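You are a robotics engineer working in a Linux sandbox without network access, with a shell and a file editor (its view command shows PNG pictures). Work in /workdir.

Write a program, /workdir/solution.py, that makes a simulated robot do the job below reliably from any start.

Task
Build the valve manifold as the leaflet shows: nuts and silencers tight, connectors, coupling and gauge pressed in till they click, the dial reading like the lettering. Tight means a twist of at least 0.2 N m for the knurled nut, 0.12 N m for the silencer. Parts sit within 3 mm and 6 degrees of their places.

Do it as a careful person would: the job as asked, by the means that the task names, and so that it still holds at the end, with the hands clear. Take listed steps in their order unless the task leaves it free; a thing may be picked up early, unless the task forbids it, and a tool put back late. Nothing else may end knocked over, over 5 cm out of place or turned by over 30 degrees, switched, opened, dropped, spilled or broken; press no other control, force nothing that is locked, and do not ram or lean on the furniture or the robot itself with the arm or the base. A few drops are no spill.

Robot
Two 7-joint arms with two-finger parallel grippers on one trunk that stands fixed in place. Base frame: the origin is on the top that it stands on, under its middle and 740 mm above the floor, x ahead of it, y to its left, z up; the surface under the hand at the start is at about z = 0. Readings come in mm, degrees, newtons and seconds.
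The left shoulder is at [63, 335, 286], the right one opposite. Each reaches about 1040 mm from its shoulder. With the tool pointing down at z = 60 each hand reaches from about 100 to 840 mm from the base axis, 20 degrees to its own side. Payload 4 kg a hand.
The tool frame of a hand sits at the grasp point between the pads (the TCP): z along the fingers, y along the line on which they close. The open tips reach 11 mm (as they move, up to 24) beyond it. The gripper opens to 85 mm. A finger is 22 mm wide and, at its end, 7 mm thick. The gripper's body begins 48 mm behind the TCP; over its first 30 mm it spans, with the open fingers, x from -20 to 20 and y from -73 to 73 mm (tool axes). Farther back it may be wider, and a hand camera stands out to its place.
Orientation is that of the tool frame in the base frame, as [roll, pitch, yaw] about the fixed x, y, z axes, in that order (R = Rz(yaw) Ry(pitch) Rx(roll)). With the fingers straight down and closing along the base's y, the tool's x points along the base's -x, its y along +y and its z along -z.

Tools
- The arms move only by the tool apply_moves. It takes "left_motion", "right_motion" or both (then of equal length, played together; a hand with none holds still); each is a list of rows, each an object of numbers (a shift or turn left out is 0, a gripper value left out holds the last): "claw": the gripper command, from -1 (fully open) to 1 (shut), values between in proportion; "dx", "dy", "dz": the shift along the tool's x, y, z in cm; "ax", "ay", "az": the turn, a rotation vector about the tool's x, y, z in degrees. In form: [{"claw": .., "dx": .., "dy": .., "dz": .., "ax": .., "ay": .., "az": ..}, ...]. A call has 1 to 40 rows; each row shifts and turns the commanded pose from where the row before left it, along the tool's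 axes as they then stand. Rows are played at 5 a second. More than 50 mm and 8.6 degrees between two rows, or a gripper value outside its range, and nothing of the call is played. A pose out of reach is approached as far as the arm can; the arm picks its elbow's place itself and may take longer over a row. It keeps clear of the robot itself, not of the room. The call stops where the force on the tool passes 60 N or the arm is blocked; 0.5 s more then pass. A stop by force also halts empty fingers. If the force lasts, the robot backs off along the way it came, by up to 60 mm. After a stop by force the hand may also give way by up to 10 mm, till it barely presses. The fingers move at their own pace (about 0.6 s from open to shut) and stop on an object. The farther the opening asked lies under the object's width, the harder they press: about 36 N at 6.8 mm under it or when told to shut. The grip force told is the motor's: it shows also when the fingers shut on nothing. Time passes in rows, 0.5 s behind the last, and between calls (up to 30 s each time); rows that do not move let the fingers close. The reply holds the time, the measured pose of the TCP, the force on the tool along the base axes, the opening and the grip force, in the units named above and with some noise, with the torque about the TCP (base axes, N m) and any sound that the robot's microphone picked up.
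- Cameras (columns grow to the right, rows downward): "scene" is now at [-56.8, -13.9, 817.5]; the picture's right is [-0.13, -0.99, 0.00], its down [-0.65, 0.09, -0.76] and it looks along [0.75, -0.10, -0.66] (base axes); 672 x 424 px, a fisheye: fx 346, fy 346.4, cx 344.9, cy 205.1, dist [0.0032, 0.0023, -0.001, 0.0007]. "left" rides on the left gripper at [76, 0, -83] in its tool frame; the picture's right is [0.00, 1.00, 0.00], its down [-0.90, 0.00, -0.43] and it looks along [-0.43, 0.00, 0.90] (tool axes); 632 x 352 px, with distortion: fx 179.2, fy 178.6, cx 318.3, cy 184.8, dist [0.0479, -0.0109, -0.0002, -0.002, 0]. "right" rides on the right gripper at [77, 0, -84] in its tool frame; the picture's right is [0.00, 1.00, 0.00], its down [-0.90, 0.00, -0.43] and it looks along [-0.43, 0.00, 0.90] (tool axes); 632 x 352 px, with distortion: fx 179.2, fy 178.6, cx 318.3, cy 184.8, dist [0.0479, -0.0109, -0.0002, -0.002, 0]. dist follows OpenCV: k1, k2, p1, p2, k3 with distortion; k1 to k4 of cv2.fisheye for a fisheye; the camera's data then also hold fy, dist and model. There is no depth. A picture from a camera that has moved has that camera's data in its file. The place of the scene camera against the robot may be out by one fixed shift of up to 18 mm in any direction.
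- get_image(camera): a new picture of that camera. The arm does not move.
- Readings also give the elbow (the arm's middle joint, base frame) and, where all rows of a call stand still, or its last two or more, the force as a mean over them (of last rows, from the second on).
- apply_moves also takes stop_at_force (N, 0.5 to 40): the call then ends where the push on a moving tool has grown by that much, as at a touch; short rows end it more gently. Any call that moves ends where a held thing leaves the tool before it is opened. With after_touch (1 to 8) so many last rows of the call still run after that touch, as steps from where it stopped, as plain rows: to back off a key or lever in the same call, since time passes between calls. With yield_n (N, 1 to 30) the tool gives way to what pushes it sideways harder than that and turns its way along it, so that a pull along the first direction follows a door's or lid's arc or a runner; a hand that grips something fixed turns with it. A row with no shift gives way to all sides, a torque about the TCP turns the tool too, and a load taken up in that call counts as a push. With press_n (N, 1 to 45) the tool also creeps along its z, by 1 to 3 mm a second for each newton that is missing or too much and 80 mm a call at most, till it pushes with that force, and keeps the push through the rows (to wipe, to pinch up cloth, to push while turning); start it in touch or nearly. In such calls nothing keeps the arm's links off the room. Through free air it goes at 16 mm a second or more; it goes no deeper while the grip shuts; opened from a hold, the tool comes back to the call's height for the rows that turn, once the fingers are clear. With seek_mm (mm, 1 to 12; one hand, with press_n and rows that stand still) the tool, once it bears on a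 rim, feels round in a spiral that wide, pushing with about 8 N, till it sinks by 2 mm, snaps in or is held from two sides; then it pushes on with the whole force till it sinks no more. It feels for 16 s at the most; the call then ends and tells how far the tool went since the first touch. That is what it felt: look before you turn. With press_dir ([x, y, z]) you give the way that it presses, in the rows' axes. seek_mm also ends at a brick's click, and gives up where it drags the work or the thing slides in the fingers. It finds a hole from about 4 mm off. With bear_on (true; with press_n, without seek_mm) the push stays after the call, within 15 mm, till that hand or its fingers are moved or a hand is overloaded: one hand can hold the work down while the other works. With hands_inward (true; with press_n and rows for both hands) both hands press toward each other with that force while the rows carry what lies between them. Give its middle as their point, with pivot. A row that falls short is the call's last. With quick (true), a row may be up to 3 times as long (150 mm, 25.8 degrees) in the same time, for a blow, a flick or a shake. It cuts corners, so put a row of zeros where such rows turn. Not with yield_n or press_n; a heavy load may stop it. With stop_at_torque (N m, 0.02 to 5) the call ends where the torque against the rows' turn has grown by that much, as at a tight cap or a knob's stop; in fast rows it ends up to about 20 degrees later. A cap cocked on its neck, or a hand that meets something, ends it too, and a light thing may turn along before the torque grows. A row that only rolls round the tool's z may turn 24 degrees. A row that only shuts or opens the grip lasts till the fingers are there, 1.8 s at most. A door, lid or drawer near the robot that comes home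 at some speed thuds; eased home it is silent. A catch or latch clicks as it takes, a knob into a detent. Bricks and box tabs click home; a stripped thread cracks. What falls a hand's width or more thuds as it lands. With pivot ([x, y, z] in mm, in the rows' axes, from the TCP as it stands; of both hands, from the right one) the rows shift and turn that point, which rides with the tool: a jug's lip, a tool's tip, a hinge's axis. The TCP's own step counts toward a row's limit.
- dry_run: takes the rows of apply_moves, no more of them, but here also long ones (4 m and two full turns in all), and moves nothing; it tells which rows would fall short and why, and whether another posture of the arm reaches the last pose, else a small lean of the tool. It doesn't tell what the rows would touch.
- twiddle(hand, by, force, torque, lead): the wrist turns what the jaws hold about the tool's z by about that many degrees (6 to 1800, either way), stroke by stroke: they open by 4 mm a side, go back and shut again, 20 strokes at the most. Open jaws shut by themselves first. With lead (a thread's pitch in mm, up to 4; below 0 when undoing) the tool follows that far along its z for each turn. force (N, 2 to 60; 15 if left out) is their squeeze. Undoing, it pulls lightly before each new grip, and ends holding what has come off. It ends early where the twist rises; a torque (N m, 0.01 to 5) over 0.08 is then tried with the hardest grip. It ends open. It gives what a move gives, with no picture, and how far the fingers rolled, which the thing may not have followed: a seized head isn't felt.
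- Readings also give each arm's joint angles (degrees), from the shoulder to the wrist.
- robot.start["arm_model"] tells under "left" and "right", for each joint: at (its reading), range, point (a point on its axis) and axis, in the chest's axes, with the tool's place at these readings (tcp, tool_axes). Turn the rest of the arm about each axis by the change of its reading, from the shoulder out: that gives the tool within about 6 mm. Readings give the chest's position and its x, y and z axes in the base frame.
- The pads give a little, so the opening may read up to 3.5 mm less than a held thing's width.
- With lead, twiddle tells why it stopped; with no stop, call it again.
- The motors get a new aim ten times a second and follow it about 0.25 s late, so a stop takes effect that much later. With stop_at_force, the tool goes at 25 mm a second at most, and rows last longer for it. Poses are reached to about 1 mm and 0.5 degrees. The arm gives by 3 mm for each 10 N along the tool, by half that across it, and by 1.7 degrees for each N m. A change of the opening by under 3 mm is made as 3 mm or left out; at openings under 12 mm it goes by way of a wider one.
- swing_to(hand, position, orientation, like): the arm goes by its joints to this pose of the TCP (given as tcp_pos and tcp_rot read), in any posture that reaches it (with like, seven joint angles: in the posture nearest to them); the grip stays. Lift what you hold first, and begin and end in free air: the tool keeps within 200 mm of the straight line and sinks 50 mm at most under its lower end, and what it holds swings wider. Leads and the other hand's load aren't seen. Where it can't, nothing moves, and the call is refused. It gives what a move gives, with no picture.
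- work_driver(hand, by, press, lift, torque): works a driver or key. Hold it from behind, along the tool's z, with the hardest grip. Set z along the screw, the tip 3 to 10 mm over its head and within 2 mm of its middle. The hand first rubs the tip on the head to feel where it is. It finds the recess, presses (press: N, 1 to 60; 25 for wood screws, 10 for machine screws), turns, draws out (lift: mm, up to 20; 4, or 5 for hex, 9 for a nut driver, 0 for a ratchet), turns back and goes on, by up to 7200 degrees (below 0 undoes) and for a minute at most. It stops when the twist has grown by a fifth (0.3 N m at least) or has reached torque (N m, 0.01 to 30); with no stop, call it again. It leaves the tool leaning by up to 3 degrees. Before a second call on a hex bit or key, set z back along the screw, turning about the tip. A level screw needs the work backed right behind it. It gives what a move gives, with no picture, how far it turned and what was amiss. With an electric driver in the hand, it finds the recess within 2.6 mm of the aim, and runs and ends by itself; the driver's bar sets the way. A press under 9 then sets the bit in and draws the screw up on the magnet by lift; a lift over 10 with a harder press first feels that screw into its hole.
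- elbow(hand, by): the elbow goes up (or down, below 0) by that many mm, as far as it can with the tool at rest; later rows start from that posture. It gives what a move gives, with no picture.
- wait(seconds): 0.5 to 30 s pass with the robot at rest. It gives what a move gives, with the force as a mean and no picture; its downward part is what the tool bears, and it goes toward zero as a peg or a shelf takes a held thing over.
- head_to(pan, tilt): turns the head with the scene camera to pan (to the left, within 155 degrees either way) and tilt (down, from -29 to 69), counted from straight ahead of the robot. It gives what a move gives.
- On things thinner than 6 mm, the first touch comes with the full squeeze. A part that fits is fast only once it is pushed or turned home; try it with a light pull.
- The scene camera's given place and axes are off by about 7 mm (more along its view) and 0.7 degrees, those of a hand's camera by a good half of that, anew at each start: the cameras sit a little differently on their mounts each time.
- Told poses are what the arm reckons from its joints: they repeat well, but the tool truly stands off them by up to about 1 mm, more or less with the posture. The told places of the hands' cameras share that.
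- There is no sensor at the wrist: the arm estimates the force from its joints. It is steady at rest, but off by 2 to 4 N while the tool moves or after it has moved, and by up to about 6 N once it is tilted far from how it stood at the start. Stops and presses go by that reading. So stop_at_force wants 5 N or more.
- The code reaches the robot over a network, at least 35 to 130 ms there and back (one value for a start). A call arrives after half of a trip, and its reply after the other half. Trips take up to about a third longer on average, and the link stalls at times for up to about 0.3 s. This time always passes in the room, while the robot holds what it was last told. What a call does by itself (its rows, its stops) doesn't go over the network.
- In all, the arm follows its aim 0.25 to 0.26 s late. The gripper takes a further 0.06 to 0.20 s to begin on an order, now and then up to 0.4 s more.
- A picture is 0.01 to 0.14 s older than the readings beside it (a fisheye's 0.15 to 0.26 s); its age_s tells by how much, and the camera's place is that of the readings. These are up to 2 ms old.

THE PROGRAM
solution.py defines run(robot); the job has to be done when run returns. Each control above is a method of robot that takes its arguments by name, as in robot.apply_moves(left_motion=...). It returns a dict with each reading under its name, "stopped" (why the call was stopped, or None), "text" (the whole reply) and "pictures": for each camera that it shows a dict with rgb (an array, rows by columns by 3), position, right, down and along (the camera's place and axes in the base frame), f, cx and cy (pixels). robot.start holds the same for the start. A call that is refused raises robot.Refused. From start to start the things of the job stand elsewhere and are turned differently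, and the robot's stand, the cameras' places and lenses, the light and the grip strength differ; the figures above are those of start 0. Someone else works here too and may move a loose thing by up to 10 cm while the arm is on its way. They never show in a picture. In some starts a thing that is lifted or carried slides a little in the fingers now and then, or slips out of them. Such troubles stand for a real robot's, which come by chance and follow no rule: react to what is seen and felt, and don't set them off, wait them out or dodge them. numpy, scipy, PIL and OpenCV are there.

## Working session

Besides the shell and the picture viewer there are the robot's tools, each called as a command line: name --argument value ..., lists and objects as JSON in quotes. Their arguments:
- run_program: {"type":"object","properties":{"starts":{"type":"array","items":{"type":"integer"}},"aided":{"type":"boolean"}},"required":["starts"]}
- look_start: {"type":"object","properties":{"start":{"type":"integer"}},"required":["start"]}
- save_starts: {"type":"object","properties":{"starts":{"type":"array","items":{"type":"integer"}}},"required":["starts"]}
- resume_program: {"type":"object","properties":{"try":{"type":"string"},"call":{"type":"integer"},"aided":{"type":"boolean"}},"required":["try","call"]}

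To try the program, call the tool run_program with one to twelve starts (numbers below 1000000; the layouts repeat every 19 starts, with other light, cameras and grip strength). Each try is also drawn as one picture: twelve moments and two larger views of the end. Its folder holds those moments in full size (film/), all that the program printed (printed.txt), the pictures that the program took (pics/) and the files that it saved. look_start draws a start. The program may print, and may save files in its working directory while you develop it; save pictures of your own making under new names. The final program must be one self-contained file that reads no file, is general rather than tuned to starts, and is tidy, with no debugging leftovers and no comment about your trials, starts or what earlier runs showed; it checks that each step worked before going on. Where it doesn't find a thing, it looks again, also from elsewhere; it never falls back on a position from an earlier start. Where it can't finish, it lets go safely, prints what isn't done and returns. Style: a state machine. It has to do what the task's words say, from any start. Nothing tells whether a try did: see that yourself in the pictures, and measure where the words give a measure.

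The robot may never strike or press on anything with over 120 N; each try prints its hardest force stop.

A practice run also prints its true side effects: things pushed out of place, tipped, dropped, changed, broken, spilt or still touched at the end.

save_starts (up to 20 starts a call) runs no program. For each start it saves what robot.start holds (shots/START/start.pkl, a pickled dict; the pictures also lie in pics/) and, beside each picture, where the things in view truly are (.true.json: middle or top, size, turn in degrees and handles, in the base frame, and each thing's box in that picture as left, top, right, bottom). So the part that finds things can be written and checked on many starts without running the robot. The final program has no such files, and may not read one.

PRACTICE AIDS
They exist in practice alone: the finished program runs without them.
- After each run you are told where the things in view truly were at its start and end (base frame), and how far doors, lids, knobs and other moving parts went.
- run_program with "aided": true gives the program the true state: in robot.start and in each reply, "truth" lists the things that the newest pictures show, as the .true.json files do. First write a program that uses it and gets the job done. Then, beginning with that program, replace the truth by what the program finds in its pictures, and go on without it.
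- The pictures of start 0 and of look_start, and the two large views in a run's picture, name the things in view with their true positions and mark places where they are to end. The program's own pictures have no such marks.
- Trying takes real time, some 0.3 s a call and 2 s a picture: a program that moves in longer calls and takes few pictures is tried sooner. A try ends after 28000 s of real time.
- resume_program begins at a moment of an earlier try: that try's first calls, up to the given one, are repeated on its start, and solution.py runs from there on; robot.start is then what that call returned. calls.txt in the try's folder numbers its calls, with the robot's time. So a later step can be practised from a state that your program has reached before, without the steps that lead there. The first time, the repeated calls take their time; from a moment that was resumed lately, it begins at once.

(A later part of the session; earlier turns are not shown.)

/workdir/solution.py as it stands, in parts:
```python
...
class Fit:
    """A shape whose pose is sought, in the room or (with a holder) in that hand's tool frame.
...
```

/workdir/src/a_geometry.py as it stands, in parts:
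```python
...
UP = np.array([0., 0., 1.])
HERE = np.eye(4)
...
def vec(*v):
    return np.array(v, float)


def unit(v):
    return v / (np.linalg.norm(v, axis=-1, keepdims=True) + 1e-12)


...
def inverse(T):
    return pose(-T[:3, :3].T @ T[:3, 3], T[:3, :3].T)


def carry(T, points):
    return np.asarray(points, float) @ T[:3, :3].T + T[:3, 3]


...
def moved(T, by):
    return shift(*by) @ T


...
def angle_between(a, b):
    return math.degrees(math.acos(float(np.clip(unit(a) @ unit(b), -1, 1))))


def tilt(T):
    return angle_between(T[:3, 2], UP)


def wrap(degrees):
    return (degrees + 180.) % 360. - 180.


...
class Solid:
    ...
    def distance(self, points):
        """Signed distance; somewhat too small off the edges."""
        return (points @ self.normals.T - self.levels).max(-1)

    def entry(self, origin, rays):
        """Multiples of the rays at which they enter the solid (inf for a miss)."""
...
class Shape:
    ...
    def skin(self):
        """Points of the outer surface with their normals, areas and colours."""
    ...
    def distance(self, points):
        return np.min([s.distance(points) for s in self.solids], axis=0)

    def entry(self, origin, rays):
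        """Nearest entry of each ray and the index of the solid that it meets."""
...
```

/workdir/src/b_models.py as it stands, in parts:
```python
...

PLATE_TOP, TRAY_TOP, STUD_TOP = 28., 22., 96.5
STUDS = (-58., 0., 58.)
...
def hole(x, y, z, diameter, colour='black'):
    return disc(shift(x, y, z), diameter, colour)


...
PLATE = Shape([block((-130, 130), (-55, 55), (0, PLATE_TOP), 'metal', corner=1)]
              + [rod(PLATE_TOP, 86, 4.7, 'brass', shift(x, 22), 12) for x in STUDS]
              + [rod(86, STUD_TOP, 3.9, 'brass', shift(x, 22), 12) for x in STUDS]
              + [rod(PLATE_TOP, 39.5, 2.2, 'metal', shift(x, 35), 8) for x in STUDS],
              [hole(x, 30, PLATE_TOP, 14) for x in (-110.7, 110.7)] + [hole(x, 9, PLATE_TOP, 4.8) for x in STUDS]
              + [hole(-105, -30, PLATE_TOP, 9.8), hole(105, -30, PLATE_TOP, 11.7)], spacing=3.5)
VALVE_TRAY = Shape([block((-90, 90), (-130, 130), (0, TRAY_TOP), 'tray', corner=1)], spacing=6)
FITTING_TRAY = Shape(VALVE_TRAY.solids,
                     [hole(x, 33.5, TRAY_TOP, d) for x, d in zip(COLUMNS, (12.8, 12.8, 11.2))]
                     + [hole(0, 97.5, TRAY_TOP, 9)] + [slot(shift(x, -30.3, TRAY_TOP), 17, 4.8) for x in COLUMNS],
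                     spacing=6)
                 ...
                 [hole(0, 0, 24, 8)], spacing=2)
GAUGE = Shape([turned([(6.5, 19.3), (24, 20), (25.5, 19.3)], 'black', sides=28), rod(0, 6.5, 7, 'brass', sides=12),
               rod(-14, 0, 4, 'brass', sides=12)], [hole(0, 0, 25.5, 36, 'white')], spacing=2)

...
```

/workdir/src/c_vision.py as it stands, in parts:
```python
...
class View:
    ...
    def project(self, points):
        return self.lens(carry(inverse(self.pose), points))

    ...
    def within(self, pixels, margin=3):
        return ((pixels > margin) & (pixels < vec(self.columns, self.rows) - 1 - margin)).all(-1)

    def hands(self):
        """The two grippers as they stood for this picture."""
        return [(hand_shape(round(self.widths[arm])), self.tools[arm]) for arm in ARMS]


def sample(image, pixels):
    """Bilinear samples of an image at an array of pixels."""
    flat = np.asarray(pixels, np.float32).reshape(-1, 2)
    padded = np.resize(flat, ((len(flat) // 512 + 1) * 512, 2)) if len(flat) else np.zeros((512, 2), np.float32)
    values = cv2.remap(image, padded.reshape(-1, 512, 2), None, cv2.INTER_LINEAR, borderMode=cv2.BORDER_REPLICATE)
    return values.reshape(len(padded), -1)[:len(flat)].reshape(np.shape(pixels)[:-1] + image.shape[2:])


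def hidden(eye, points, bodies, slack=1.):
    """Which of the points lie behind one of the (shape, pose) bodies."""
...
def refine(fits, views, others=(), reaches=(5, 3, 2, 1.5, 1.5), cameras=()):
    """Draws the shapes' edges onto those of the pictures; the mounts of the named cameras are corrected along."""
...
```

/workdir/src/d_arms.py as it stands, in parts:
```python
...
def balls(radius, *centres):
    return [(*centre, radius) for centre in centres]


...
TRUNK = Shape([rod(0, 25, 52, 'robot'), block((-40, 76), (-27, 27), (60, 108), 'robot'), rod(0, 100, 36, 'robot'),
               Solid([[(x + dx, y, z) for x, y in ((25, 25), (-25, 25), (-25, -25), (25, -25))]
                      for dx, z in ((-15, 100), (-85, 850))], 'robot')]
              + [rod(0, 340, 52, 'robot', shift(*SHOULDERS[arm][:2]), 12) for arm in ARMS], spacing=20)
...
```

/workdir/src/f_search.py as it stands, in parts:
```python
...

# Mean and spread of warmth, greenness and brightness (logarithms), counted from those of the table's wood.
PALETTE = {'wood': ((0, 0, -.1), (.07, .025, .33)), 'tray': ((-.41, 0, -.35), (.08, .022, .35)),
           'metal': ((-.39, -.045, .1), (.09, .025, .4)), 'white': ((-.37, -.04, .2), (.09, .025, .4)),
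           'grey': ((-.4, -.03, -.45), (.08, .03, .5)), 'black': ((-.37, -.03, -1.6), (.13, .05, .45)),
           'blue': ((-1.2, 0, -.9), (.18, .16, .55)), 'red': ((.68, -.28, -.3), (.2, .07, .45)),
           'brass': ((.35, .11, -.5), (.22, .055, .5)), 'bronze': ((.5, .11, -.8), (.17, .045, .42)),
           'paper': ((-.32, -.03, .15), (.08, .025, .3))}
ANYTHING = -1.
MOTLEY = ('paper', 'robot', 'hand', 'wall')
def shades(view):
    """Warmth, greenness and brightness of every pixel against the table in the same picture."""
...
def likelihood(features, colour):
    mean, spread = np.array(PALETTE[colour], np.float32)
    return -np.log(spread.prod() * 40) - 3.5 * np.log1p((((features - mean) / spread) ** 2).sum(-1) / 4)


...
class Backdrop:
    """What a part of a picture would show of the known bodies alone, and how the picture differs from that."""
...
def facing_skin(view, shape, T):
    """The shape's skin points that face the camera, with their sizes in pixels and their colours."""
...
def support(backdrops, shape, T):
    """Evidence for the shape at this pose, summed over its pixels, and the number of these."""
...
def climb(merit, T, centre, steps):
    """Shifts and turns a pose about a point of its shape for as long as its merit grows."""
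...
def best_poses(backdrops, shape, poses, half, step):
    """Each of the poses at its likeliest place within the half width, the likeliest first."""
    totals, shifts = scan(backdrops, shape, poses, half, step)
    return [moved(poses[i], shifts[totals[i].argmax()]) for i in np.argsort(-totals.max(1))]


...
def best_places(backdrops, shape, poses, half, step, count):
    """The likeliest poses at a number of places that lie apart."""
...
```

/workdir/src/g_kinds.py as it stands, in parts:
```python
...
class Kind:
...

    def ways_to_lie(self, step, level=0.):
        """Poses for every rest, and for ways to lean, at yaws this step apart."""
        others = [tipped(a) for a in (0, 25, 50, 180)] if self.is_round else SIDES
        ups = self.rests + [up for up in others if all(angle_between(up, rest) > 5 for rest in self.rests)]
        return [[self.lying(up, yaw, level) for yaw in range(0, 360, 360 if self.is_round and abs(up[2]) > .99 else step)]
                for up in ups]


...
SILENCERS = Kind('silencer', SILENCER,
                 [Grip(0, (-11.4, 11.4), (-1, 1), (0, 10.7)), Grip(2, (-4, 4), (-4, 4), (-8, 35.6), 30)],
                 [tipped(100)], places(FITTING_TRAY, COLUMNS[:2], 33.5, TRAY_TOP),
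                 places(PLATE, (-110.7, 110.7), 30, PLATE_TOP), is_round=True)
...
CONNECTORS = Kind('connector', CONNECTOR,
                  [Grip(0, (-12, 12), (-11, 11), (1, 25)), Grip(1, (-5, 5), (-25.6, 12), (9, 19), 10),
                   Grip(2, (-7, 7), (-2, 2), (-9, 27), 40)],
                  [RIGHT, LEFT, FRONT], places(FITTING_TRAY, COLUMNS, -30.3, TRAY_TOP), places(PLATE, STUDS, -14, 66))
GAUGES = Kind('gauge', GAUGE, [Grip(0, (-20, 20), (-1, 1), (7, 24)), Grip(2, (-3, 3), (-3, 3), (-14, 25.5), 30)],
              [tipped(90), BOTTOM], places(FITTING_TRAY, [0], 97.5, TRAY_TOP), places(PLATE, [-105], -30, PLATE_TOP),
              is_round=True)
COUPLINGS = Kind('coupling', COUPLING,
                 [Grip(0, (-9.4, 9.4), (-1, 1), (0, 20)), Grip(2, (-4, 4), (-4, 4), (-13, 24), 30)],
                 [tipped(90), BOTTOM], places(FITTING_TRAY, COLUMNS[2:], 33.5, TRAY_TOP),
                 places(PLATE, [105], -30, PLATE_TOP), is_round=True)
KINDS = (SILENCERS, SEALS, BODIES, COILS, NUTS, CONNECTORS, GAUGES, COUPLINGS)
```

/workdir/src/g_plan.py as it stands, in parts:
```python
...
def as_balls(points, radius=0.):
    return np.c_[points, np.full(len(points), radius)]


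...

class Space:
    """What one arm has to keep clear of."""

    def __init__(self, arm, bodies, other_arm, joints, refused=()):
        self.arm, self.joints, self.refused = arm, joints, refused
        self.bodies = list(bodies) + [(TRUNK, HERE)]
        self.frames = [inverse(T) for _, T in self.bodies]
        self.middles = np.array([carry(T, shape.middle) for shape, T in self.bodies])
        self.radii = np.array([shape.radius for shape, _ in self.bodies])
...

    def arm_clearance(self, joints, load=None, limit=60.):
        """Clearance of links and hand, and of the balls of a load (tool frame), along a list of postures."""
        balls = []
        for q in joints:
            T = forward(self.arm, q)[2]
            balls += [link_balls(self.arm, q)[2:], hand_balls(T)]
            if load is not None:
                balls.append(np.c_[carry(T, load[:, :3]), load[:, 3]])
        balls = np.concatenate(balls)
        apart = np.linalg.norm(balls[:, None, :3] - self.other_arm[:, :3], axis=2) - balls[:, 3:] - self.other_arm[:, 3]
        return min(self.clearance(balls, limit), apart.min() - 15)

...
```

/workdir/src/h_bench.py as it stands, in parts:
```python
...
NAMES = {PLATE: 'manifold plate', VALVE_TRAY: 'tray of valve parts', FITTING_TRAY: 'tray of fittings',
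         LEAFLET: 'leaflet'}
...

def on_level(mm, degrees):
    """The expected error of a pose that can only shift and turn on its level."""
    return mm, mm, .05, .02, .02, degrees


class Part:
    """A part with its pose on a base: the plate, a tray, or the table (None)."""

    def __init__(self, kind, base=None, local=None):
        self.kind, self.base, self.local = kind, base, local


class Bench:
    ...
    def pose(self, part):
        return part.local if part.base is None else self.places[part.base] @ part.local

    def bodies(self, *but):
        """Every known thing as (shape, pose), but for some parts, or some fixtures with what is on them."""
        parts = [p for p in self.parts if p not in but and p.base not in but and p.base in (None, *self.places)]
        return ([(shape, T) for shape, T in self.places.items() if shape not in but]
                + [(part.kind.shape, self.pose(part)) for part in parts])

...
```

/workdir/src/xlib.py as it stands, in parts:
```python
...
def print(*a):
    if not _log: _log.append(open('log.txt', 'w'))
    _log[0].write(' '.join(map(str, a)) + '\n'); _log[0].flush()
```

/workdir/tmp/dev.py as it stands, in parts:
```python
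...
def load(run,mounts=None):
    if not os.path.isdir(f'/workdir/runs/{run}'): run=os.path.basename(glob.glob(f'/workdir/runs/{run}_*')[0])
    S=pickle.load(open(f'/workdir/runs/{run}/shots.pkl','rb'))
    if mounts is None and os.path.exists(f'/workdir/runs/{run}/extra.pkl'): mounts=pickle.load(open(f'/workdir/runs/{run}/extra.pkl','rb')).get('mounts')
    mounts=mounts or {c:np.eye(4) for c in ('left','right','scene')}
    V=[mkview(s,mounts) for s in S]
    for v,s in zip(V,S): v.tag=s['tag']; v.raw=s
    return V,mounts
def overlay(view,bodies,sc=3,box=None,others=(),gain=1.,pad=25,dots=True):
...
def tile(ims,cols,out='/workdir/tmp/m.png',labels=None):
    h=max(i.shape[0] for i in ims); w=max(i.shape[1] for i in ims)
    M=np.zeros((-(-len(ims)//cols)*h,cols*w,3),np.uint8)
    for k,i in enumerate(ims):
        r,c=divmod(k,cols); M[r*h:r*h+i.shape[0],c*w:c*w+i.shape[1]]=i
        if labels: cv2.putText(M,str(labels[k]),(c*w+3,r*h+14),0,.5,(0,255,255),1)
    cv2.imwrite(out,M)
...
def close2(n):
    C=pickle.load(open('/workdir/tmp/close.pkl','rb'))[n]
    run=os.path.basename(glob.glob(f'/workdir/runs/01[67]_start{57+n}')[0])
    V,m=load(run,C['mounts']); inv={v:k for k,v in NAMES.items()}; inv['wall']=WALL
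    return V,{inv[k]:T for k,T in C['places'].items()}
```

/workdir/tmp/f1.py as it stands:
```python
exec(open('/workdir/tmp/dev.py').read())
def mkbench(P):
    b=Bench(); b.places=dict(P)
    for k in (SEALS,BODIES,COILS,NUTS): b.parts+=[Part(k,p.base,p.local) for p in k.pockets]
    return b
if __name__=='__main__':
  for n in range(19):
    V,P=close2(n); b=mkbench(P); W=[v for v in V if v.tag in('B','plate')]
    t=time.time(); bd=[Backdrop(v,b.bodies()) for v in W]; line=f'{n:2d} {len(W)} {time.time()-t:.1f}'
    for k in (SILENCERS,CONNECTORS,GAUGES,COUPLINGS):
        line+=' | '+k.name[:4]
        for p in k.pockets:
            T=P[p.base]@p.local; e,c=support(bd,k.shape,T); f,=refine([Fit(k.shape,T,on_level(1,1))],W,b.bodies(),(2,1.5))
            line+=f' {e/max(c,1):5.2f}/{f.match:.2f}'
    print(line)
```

View /workdir/tmp/m.png

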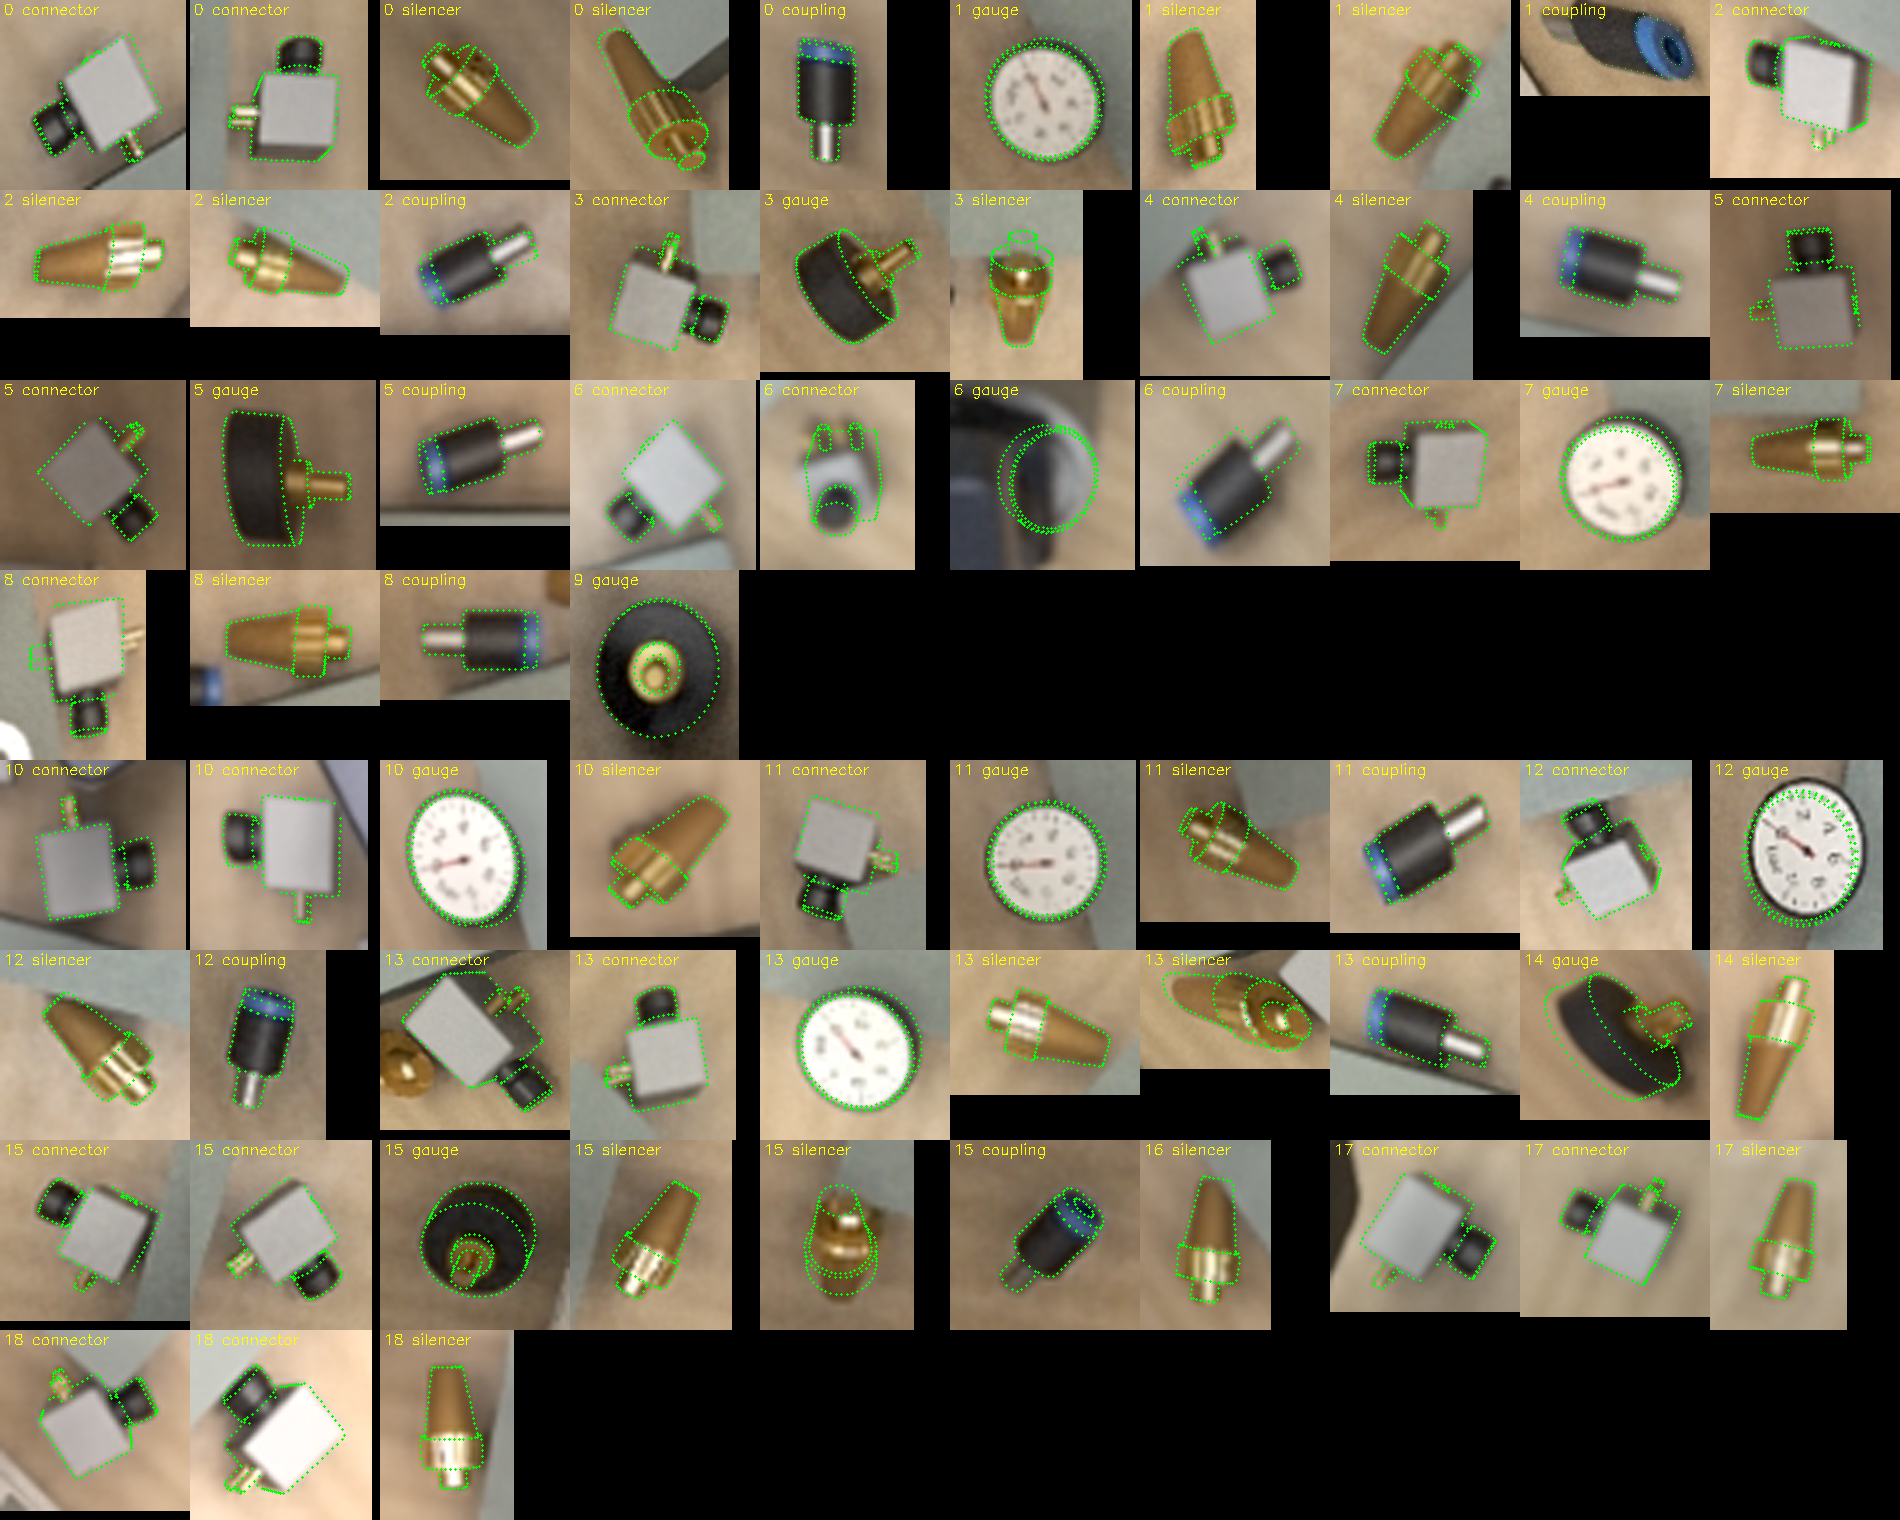

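```bash
cd /workdir; cat > tmp/f4.py <<'EOF'
exec(open('/workdir/tmp/f1.py').read().split("if __name__")[0])
import collections
KEEP={**pickle.load(open('/workdir/tmp/partsa.pkl','rb')),**pickle.load(open('/workdir/tmp/partsb.pkl','rb'))}
inv={v:k for k,v in NAMES.items()}
F=collections.defaultdict(list)
for n in (0,1,2,4,5,7,10,11,12,13,16,17,18):
    V,P=close2(n); b=Bench(); b.places=dict(P); b.parts=[Part(KINDS[k],inv.get(base),T) for k,base,T in KEEP[n]]
    for v in V:
        if v.camera=='scene': continue
        for p in b.parts:
            T=b.pose(p)
            if np.linalg.norm(T[:3,3]-v.eye)>330: continue
            pts,sz,col=facing_skin(v,p.kind.shape,T); px=v.project(pts)
            ok=v.within(px)&~hidden(v.eye,pts,b.bodies(p)+v.hands())&(sz>.6*sz.max())
            f=sample(shades(v),px)
            for c in np.unique(col): F[p.kind.name[:5],str(c)].append(f[ok&(col==c)])
for k,f in sorted(F.items()):
    f=np.concatenate(f)
    if len(f)<20 or k[1] not in PALETTE: continue
    print(k,len(f),'lik',np.percentile(likelihood(f,k[1]),[10,25,50]).round(1),[np.percentile(f[:,i],[10,50,90]).round(2) for i in range(3)])
f=np.concatenate(F['silen','brass']+F['conne','brass'])
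for lo,hi in ((-2,-.8),(-.8,-.4),(-.4,-.1),(-.1,.15),(.15,.35),(.35,2)):
    g=f[(f[:,2]>lo)&(f[:,2]<=hi)]; print(lo,hi,len(g),[np.percentile(g[:,i],[10,50,90]).round(2) for i in range(2)],np.median(likelihood(g,'brass')-likelihood(g,'wood')).round(1))
EOF
python tmp/f4.py
```

```text
('coil', 'black') 1063 lik [-0.6  0.3  0.8] [array([-0.46, -0.41, -0.36]), array([-0.09, -0.06, -0.03]), array([-2.16, -1.22, -0.9 ])]
('conne', 'black') 483 lik [-0.8  0.   0.8] [array([-0.43, -0.4 , -0.36]), array([-0.07, -0.05, -0.04]), array([-1.52, -1.09, -0.61])]
('conne', 'brass') 87 lik [-2.4 -1.7 -1. ] [array([-0.  ,  0.15,  0.53]), array([0.03, 0.07, 0.19]), array([-0.02,  0.15,  0.31])]
('conne', 'grey') 339 lik [0.8 1.  1.3] [array([-0.44, -0.42, -0.35]), array([-0.05, -0.05, -0.03]), array([-0.03,  0.25,  0.39])]
('coupl', 'black') 393 lik [-6.5 -3.9 -0.5] [array([-1.12, -0.41, -0.34]), array([-0.12, -0.07, -0.04]), array([-1.26, -0.83, -0.39])]
('coupl', 'blue') 110 lik [-2.6 -1.7 -0.9] [array([-1.25, -1.15, -0.9 ]), array([-0.13, -0.11, -0.07]), array([-0.67, -0.32,  0.02])]
('coupl', 'metal') 52 lik [-2.3 -0.   1.5] [array([-0.4 , -0.28, -0.08]), array([-0.05, -0.04, -0.02]), array([-0.69, -0.18,  0.36])]
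('gauge', 'black') 34 lik [-2.  -1.   0.5] [array([-0.39, -0.28, -0.01]), array([-0.07, -0.05,  0.  ]), array([-1.75, -1.32, -0.91])]
('gauge', 'brass') 31 lik [-1.7 -0.9 -0.2] [array([0.18, 0.35, 0.66]), array([0.08, 0.13, 0.2 ]), array([-1.14, -0.27,  0.07])]
('gauge', 'white') 610 lik [1.1 2.1 2.7] [array([-0.43, -0.37, -0.32]), array([-0.06, -0.04, -0.03]), array([-0.4 ,  0.37,  0.58])]
('knurl', 'black') 598 lik [-3.2 -2.6 -1.6] [array([-0.41, -0.33, -0.24]), array([-0.05, -0.03,  0.  ]), array([-0.89, -0.38,  0.09])]
('knurl', 'metal') 3168 lik [0.5 1.6 2.2] [array([-0.49, -0.42, -0.32]), array([-0.06, -0.04, -0.01]), array([-0.25,  0.41,  0.62])]
('seal ', 'red') 528 lik [0.  0.8 1.1] [array([0.45, 0.64, 0.76]), array([-0.31, -0.3 , -0.27]), array([-0.48, -0.36, -0.15])]
('silen', 'brass') 1073 lik [-3.6 -2.  -0.1] [array([-0.17,  0.32,  0.64]), array([-0.  ,  0.12,  0.18]), array([-0.82, -0.33,  0.25])]
('silen', 'bronze') 845 lik [-1.7  0.   1. ] [array([0.2 , 0.45, 0.55]), array([0.04, 0.09, 0.13]), array([-0.74, -0.46, -0.15])]
('valve', 'black') 198 lik [-8.8 -8.1 -7.3] [array([-1.25, -1.25, -0.91]), array([-0.32, -0.02,  0.22]), array([-2.06, -1.35, -0.8 ])]
('valve', 'blue') 587 lik [-3.3 -2.8 -2.1] [array([-1.25, -1.25, -1.25]), array([0.04, 0.28, 0.42]), array([-1.19, -0.63,  0.07])]
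-2 -0.8 121 [array([0.33, 0.6 , 0.86]), array([0.12, 0.19, 0.26])] 7.2
-0.8 -0.4 330 [array([0.32, 0.51, 0.67]), array([0.1 , 0.15, 0.18])] 7.8
-0.4 -0.1 294 [array([0.1 , 0.31, 0.49]), array([0.04, 0.11, 0.15])] 5.6
-0.1 0.15 210 [array([-0.15,  0.05,  0.3 ]), array([-0.01,  0.05,  0.14])] -1.9
0.15 0.35 146 [array([-0.26, -0.09,  0.16]), array([-0.02,  0.02,  0.1 ])] -2.6
0.35 2 59 [array([-0.39, -0.26, -0.12]), array([-0.03, -0.01,  0.04])] -2.1
```

```bash
cd /workdir; python - <<'EOF'
p='src/f_search.py'; s=open(p).read()
a=s.index("# Mean and spread"); b=s.index("ANYTHING = ")
s=s[:a]+'''# Means and spreads of warmth, greenness and brightness (logarithms), counted from those of the table's wood.
PALETTE = {'wood': [((0, 0, -.1), (.07, .025, .33))],
           'tray': [((-.41, 0, -.35), (.08, .022, .35))],
           'metal': [((-.39, -.045, .1), (.09, .025, .4))],
           'white': [((-.37, -.04, .2), (.09, .025, .4))],
           'grey': [((-.4, -.04, -.3), (.08, .03, .5))],
           'black': [((-.39, -.045, -1.45), (.12, .045, .48))],
           'blue': [((-1.15, -.1, -.5), (.18, .08, .45)), ((-1.22, .22, -.75), (.12, .16, .55))],
           'red': [((.66, -.29, -.3), (.2, .07, .45))],
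           'brass': [((.38, .12, -.5), (.22, .055, .5)), ((-.12, .02, .28), (.17, .04, .2))],
           'bronze': [((.47, .1, -.6), (.17, .045, .42))],
           'paper': [((-.32, -.03, .15), (.08, .025, .3))]}
'''+s[b:]
s=s.replace('''    mean, spread = np.array(PALETTE[colour], np.float32)
    return -np.log(spread.prod() * 40) - 3.5 * np.log1p((((features - mean) / spread) ** 2).sum(-1) / 4)
''','''    return np.max([-np.log(spread.prod() * 40) - 3.5 * np.log1p((((features - mean) / spread) ** 2).sum(-1) / 4)
                   for mean, spread in np.array(PALETTE[colour], np.float32)], axis=0)
''')
open(p,'w').write(s)

p='src/g_plan.py'; s=open(p).read()
a=s.index("class Space:"); b=s.index("    def arm_clearance(")
s=s[:a]+'''class Obstacles:
    """The table with the robot's trunk and some bodies on it."""

    def __init__(self, bodies):
        self.bodies = list(bodies) + [(TRUNK, HERE)]
        self.frames = [inverse(T) for _, T in self.bodies]
        self.middles = np.array([carry(T, shape.middle) for shape, T in self.bodies])
        self.radii = np.array([shape.radius for shape, _ in self.bodies])

    def clearance(self, balls, limit, floor=0.):
        """Least distance from the balls to the bodies and to a level, up to the limit."""
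        centres, radii = balls[:, :3], balls[:, 3]
        least = min(limit, (centres[:, 2] - radii).min() - floor)
        boxed = np.clip(self.middles, centres.min(0), centres.max(0))
        for i in np.flatnonzero(np.linalg.norm(boxed - self.middles, axis=1) < self.radii + radii.max() + limit):
            shape, local = self.bodies[i][0], carry(self.frames[i], centres)
            near = np.maximum(shape.low - local, local - shape.high).max(1) - radii < least
            if near.any():
                least = min(least, (shape.distance(local[near]) - radii[near]).min())
        return least

    def level(self, point):
        """Height of the plate or tray under a point, else that of the table."""
        above = vec(point[0], point[1], 500)
        drops = [shape.solids[0].entry(carry(T, above), -UP[None])[0]
                 for (shape, _), T in zip(self.bodies, self.frames) if shape in (PLATE, VALVE_TRAY, FITTING_TRAY)]
        return 500 - min(drops + [500.])


class Space(Obstacles):
    """What one arm has to keep clear of."""

    def __init__(self, arm, bodies, other_arm, joints, refused=()):
        super().__init__(bodies)
        self.arm, self.other_arm, self.joints, self.refused = arm, other_arm, joints, refused

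'''+s[b:]
open(p,'w').write(s)
EOF
cat > src/g_sight.py <<'EOF'


# ---------------------------------------------------------------------------
# Recognising a part
# ---------------------------------------------------------------------------

CUBE = np.array(list(itertools.product((-1., 1.), repeat=3)))
NEEDLE_YAW = 225.


def on_level(mm, degrees):
    """The expected error of a pose that can only shift and turn on its level."""
    return mm, mm, .05, .02, .02, degrees


def anyhow(mm, degrees):
    return mm, mm, mm, degrees, degrees, degrees


class Sighting:
    """A pose of a part, with how well the colours (about -3 to 3) and the edges (0 to 1) bear it out."""

    def __init__(self, T, colour, match, merit):
        self.pose, self.colour, self.match, self.merit = T, colour, match, merit
        self.is_sure = colour > -.6 and match > .35 and colour + 5 * match > 2.6


class Spot:
    """The pictures that show a place among known bodies, for judging which part lies there and how."""

    def __init__(self, kind, point, views, bodies):
        self.kind, self.point, self.bodies, self.obstacles = kind, point, bodies, Obstacles(bodies)
        probes = point + 9 * CUBE + (0, 0, 4)
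        views = [view for view in views if view.within(view.project(point[None]), 8)[0]
                 and hidden(view.eye, probes, bodies + view.hands()).mean() < .7]
        self.views = sorted(views, key=lambda view: np.linalg.norm(view.eye - point))[:4]
        around = point + (kind.shape.radius + 36) * CUBE
        self.backdrops = [Backdrop(view, bodies, around) for view in self.views]
        scales = [view.focal[0] / np.linalg.norm(view.eye - point) for view in self.views]
        self.size = max(kind.shape.skin[2].sum() / 4 * np.square(scales).sum(), 1.)

    def merit(self, T):
        """Evidence of the colours, less a penalty if the part would float or sink into something."""
        touch = self.obstacles.clearance(as_balls(carry(T, self.kind.shape.points)), 10.)
        return support(self.backdrops, self.kind.shape, T)[0] / self.size - .15 * max(abs(touch) - 1.5, 0.)

    def judge(self, T, sigma, reaches=(3, 2, 1.5, 1.5)):
        fit, = refine([Fit(self.kind.shape, T, sigma)], self.views, self.bodies, reaches)
        total, count = support(self.backdrops, self.kind.shape, fit.pose)
        match = fit.match * min(fit.seen / 25, 1.)
        return Sighting(fit.pose, total / max(count, self.size / 4), match, self.merit(fit.pose) + match)

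    def identify(self):
        """The likeliest pose: at rest on the table or a fixture, or leaning."""
        shape, found = self.kind.shape, []
        for level in {0., self.obstacles.level(self.point)}:
            for poses in self.kind.ways_to_lie(15, level):
                poses = [moved(T, (*self.point[:2], 0)) for T in poses]
                found.append(self.judge(best_poses(self.backdrops, shape, poses, 16, 2)[0], on_level(3, 8)))
        found.sort(key=lambda sighting: -sighting.merit)
        leaning = [self.judge(climb(self.merit, sighting.pose, shape.middle, ((2.5, 10), (1.2, 5))), anyhow(2, 6))
                   for sighting in found[:2] if sighting.merit > max(found[0].merit - .5, .3)]
        resting = [sighting for sighting in found if self.kind.rests_at(sighting.pose)]
        return max(found + leaning, key=lambda sighting: sighting.merit + .25 * (sighting in resting))


def needle_turn(views, poses):
    """How far a gauge is turned from the pose that it has in each view, by its needle; None if that isn't seen."""
    angles, radii = np.radians(np.arange(0, 360, 1.)), np.arange(3., 11.5, .5)[:, None]
    profile = np.zeros(360)
    for view, T in zip(views, poses):
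        if unit(view.eye - carry(T, (0, 0, DIAL))) @ T[:3, 2] > .55:
            points = carry(T, np.stack(np.broadcast_arrays(radii * np.cos(angles), radii * np.sin(angles), DIAL), -1))
            tones = sample(view.tones, view.project(points))[..., 1:].mean(-1)
            profile += np.percentile(np.median(tones, axis=1, keepdims=True) - tones, 25, axis=0)
    if profile.max() < .25:
        return None
    near = (profile.argmax() + np.arange(-15, 16))
    weights = np.maximum(profile[near % 360] - profile.max() / 2, 0)
    return wrap(near @ weights / weights.sum() - NEEDLE_YAW)
EOF
python - <<'EOF'
p='/workdir/src/h_bench.py'; s=open(p).read()
a=s.index("def on_level"); b=s.index("class Part:")
s=s[:a]+s[b:]
open(p,'w').write(s)
p='/workdir/src/b_models.py'; s=open(p).read()
s=s.replace("PLATE_TOP, TRAY_TOP, STUD_TOP = 28., 22., 96.5","PLATE_TOP, TRAY_TOP, STUD_TOP, DIAL = 28., 22., 96.5, 25.5")
s=s.replace("(25.5, 19.3)]","(DIAL, 19.3)]").replace("hole(0, 0, 25.5, 36","hole(0, 0, DIAL, 36")
open(p,'w').write(s)
p='/workdir/src/g_kinds.py'; s=open(p).read()
s=s.replace('''    def ways_to_lie(''','''    def rests_at(self, T):
        if self.is_round:
            return any(abs(tilt(T) - angle_between(up, UP)) < 2 for up in self.rests)
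        return any(angle_between(T[2, :3], up) < 2 for up in self.rests)

    def ways_to_lie(''')
open(p,'w').write(s)
EOF
cat > tmp/f2.py <<'EOF'
exec(open('/workdir/tmp/f1.py').read().split("if __name__")[0])
if __name__=='__main__':
  ims=[];lab=[];keep={}
  for n in map(int,sys.argv[2:]):
    V,P=close2(n); b=mkbench(P); W=[v for v in V if v.tag in('B','plate')]
    t=time.time(); missing=[]; line=f'{n} pockets'
    for k in (GAUGES,CONNECTORS,SILENCERS,COUPLINGS):
        for p in k.pockets:
            T=P[p.base]@p.local; s=Spot(k,carry(T,k.shape.middle),W,b.bodies()).judge(T,on_level(1,1))
            if s.is_sure:
                b.parts.append(Part(k,p.base,p.local)); line+=f' {s.colour:.1f}/{s.match:.2f}'
                if k is GAUGES: line+=f' needle {[needle_turn([v],[s.pose]) for v in V if v.tag in ("Bc",)]} {needle_turn(W,[s.pose]*len(W))}'
            else: missing.append(k)
    print(line,round(time.time()-t,1))
    for k in dict.fromkeys(missing):
        t=time.time(); bd=[Backdrop(v,b.bodies()) for v in W]
        poses=[moved(T,(*P[FITTING_TRAY][:2,3],0)) for ps in k.ways_to_lie(45) for T in ps]
        cands=best_places(bd,k.shape,poses,260,4,missing.count(k)+2); t1=time.time()-t; res=[]
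        for T in cands:
            sp=Spot(k,carry(T,k.shape.middle),W,b.bodies())
            if sp.views: res.append((sp.identify(),sp.views))
        res.sort(key=lambda r:-r[0].colour-5*r[0].match)
        for i,(o,views) in enumerate(res[:missing.count(k)+1]):
            if i>=missing.count(k) and not o.is_sure: continue
            print(n,k.name[:5],'*' if i<missing.count(k) else '    ',carry(inverse(P[FITTING_TRAY]),carry(o.pose,k.shape.middle)).round(0),f'c{o.colour:.2f} m{o.match:.2f} M{o.merit:.2f} up{o.pose[2,:3].round(2)}','' if o.is_sure else 'UNSURE',round(time.time()-t))
            if i<missing.count(k) and o.is_sure:
                b.parts.append(Part(k,None,o.pose))
                if not k.rests_at(o.pose) or n in (6,8,9): ims+=[overlay(v,[(k.shape,o.pose)],190,'auto',pad=8,gain=1.3,others=b.bodies(b.parts[-1])) for v in views[:2]]; lab+=[f'{n} {k.name}']*len(views[:2])
    keep[n]=[(KINDS.index(p.kind),NAMES.get(p.base),p.local) for p in b.parts]
  tile(ims,10,labels=lab,out=f'/workdir/tmp/m{sys.argv[1]}.png'); pickle.dump(keep,open(f'/workdir/tmp/parts{sys.argv[1]}.pkl','wb'))
EOF
cat > tmp/two.sh <<'EOF'
export OMP_NUM_THREADS=1; python $1 a 0 1 2 3 4 5 6 7 8 9 > tmp/oa.txt 2>&1 & python $1 b 10 11 12 13 14 15 16 17 18 > tmp/ob.txt 2>&1; wait; cat tmp/oa.txt tmp/ob.txt | sed 's/np.float64//g; s/-0\. /0 /g; s/  */ /g; s/\([0-9]\.[0-9][0-9]\)[0-9]*/\1/g'; python -c "
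import cv2,numpy as np
a,b=cv2.imread('/workdir/tmp/ma.png'),cv2.imread('/workdir/tmp/mb.png'); cv2.imwrite('/workdir/tmp/m.png',np.vstack([a,b]))"
EOF
time sh tmp/two.sh tmp/f2.py
```

```text
0 pockets 2.4/0.86 needle [(-6.37)] -1.82 1.1/0.83 0.8
0 conne * [ -8. -152. 12.] c2.02 m0.77 M2.51 up[ 1. 0 -0.] 6
0 conne * [118. 49. 12.] c2.01 m0.66 M2.35 up[-1. 0. -0.] 6
0 silen * [ 58. 180. 11.] c2.16 m0.79 M2.93 up[0 0.98 -0.17] 3
0 silen * [-89. 140. 11.] c2.07 m0.78 M2.74 up[0 0.98 -0.17] 3
0 coupl * [154. -88. 9.] c1.36 m0.83 M2.04 up[0 1. 0.] 3
1 pockets 1.0/0.77 1.0/0.73 1.1/0.67 0.7
1 gauge * [-41. 137. 20.] c2.21 m0.88 M3.29 up[0 0 1.] 3
1 silen * [-169. -43. 11.] c2.22 m0.74 M2.99 up[0 0.98 -0.17] 3
1 silen * [104. -63. 11.] c2.14 m0.74 M2.89 up[ 0. 0.98 -0.17] 3
1 coupl * [-198. 120. 9.] c1.02 m0.82 M1.86 up[0. 1. 0.] 3
2 pockets 2.1/0.77 needle [(-0.92)] -0.54 0.8/0.92 0.7/0.94 0.6
2 conne * [-114. -4. 12.] c1.66 m0.81 M2.26 up[ 1. 0 0.] 4
2 silen * [ 25. -179. 11.] c2.27 m0.81 M3.04 up[ 0. 0.98 -0.17] 3
2 silen * [-100. 95. 11.] c2.14 m0.84 M2.59 up[ 0. 0.98 -0.17] 3
2 coupl * [121. -90. 10.] c1.44 m0.93 M2.44 up[ 0.41 0.91 -0.01] 3
3 pockets 1.1/0.89 1.1/0.87 1.9/0.85 1.2/0.87 0.6
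3 gauge * [ 68. 162. 20.] c0.81 m0.82 M1.47 up[0. 1. 0.] 4
3 gauge [-94. 137. 14.] c0.57 m0.52 M0.99 up[0.05 0.8 0.6 ] 4
3 conne * [-100. 137. 12.] c1.75 m0.86 M2.41 up[ 1. 0 0.] 4
3 silen * [-106. 95. 16.] c1.27 m0.66 M1.72 up[0.31 0.69 0.66] 3
4 pockets 2.2/0.72 needle [(-0.62)] 1.53 1.0/0.79 1.1/0.71 1.8/0.72 0.6
4 conne * [-110. 88. 12.] c1.92 m0.78 M2.46 up[ 1. 0. -0.] 6
4 silen * [103. 39. 11.] c2.11 m0.70 M2.52 up[0 0.98 -0.17] 3
4 coupl * [ -66. -150. 9.] c1.45 m0.80 M2.27 up[0 1. 0.] 3
5 pockets 0.8/0.92 2.0/0.78 2.1/0.76 0.6
5 gauge * [ 14. 164. 20.] c0.74 m0.71 M1.34 up[0. 1. 0.] 5
5 conne * [ 80. 170. 12.] c1.69 m0.87 M2.43 up[1. 0. 0.] 6
5 conne * [-48. 171. 12.] c1.71 m0.69 M2.26 up[ 1. 0 -0.] 6
5 coupl * [108. 39. 9.] c1.43 m0.84 M2.25 up[0 1. 0.] 4
6 pockets 0.4/0.56 2.1/0.55 2.0/0.66 0.6
6 gauge * [127. 132. 20.] c0.22 m0.52 M0.73 up[0 1. 0.] 5
6 conne * [-106. 114. 12.] c1.94 m0.53 M2.23 up[ 1. 0. -0.] 7
6 conne * [137. -25. 19.] c0.69 m0.65 M1.18 up[ 0. -1. 0.] 7
6 coupl * [-29. 181. 9.] c0.99 m0.52 M1.56 up[ 0. 1. -0.] 4
7 pockets 1.1/0.87 1.2/0.83 1.6/0.73 1.0/0.88 0.6
7 gauge * [ 95. 101. 27.] c2.33 m0.84 M3.51 up[0 0.05 1. ] 4
7 conne * [ 10. 171. 12.] c1.63 m0.84 M2.23 up[1. 0. 0.] 4
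7 silen * [-72. 146. 11.] c1.80 m0.82 M2.43 up[0 0.98 -0.17] 3
8 pockets 1.9/0.79 needle [(-0.80)] -2.64 1.1/0.83 1.1/0.86 1.9/0.75 0.7
8 conne * [ 21. -148. 12.] c2.23 m0.56 M2.42 up[1. 0. 0.] 6
8 silen * [107. 65. 11.] c2.02 m0.79 M2.65 up[ 0. 0.98 -0.17] 3
8 coupl * [103. 112. 9.] c1.42 m0.81 M2.09 up[0. 1. 0.] 4
9 pockets 0.5/0.90 0.6/0.89 0.6/0.94 2.4/0.82 0.5
9 gauge * [ -1. 212. 20.] c1.35 m0.71 M1.93 up[0 0 -1.] 3
9 silen * [104. 116. 11.] c1.42 m0.81 M1.45 up[0 0.98 -0.17] 2
10 pockets 1.1/0.86 2.0/0.75 1.0/0.86 0.9
10 gauge * [ 33. 141. 20.] c2.38 m0.85 M3.43 up[0 0 1.] 5
10 gauge [ 110. -107. 16.] c0.91 m0.39 M1.35 up[0.08 0.64 0.76] 5
10 conne * [ 117. -101. 12.] c2.18 m0.83 M2.68 up[ 1. 0 0.] 6
10 conne * [135. -51. 12.] c2.00 m0.78 M2.62 up[ 1. 0. -0.] 6
10 silen * [-136. 86. 11.] c2.50 m0.82 M3.36 up[0 0.98 -0.17] 3
11 pockets 1.2/0.92 1.2/0.82 1.7/0.84 0.7
11 gauge * [ 32. 137. 20.] c2.34 m0.79 M3.25 up[-0.02 0.02 1. ] 5
11 conne * [101. 125. 12.] c1.99 m0.74 M2.40 up[ 1. 0 -0.] 5
11 silen * [-98. 136. 11.] c2.18 m0.78 M2.87 up[0 0.98 -0.17] 4
11 silen [-102. 130. 19.] c1.21 m0.40 M1.55 up[0.14 0.97 0.2 ] 4
11 coupl * [ 2. -192. 9.] c1.39 m0.87 M2.33 up[ 0. 1. -0.] 3
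11 coupl [104. 130. 9.] c-0.02 m0.61 M-0.41 up[0 1. -0.] 3
12 pockets 0.9/0.88 1.0/0.86 2.4/0.85 0.7
12 gauge * [ 0 135. 27.] c2.43 m0.90 M3.60 up[-0.07 0.03 1. ] 5
12 gauge [-111. -56. 14.] c0.51 m0.55 M1.02 up[-0.01 0.8 0.6 ] 5
12 conne * [-114. -43. 12.] c1.84 m0.81 M2.52 up[ 1. 0. -0.] 5
12 silen * [-107. 75. 11.] c1.99 m0.86 M2.58 up[ 0. 0.98 -0.17] 3
12 coupl * [ 75. 170. 9.] c1.60 m0.93 M2.64 up[0 1. -0.] 3
13 pockets 1.0/0.88 0.7
13 gauge * [-98. -50. 20.] c2.05 m0.85 M3.07 up[ 0. 0 1.] 5
13 conne * [-112. 78. 12.] c2.15 m0.79 M2.35 up[ 1. 0. -0.] 7
13 conne * [112. 114. 12.] c1.89 m0.82 M2.47 up[1. 0. 0.] 7
13 silen * [ 66. 156. 11.] c2.19 m0.87 M2.98 up[ 0. 0.98 -0.17] 3
13 silen * [-103. 131. 11.] c2.03 m0.66 M2.56 up[ 0. 0.98 -0.17] 3
13 silen [ 251. -120. 11.] c0.42 m0.56 M-0.97 up[0 0.98 -0.17] 3
13 coupl * [101. -19. 9.] c1.75 m0.88 M2.46 up[0 1. 0.] 4
13 coupl [-99. 81. 9.] c0.01 m0.72 M-0.51 up[ 0. 1. -0.] 4
14 pockets 0.9/0.73 0.9/0.79 1.0/0.78 1.5/0.75 0.8/0.79 0.6
14 gauge * [-61. 168. 17.] c1.26 m0.50 M1.40 up[0.31 0.9 0.29] 4
14 silen * [133. -27. 11.] c2.20 m0.76 M3.01 up[ 0. 0.98 -0.17] 3
15 pockets 1.2/0.84 0.6
15 gauge * [-29. 213. 20.] c0.86 m0.82 M1.59 up[ 0. 0. -1.] 5
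15 gauge [112. -17. 18.] c0.54 m0.42 M0.98 up[0.01 0.43 0.9 ] 5
15 conne * [114. -12. 12.] c2.07 m0.79 M2.56 up[ 1. 0. -0.] 5
15 conne * [-119. 82. 12.] c1.59 m0.83 M2.29 up[-1. 0. 0.] 5
15 conne [ 209. -167. 12.] c0.40 m0.64 M-0.85 up[1. 0. 0.] 5
15 silen * [-111. -36. 11.] c2.15 m0.84 M3.02 up[ 0. 0.98 -0.17] 3
15 silen * [ 82. 143. 21.] c1.33 m0.63 M1.57 up[0.13 0.64 0.76] 3
15 coupl * [ 86. 220. 9.] c0.69 m0.86 M1.45 up[0. 1. 0.] 3
16 pockets 2.2/0.81 needle [(-3.59)] -2.31 0.9/0.85 0.9/0.87 1.1/0.85 1.8/0.79 0.9/0.85 0.6
16 silen * [-48. 146. 11.] c2.22 m0.85 M2.43 up[ 0. 0.98 -0.17] 3
17 pockets 2.3/0.72 needle [(-1.68)] -0.59 0.9/0.85 1.8/0.80 0.8/0.90 0.7
17 conne * [-136. 4. 12.] c1.86 m0.76 M2.46 up[-1. 0. -0.] 6
17 conne * [145. 63. 12.] c1.67 m0.74 M2.26 up[-1. 0. -0.] 6
17 silen * [148. -55. 11.] c1.77 m0.84 M2.64 up[ 0. 0.98 -0.17] 3
18 pockets 1.6/0.83 needle [(-1.53)] 143.11 1.1/0.79 1.7/0.81 1.0/0.82 0.6
18 conne * [-90. 140. 12.] c1.89 m0.81 M2.49 up[ 1. 0. -0.] 5
18 conne * [-112. 7. 12.] c1.89 m0.62 M2.30 up[ 1. 0. -0.] 5
18 silen * [106. -81. 11.] c2.31 m0.82 M2.89 up[ 0. 0.98 -0.17] 4
real	2m4.590s
user	3m53.253s
sys	0m5.463s
```

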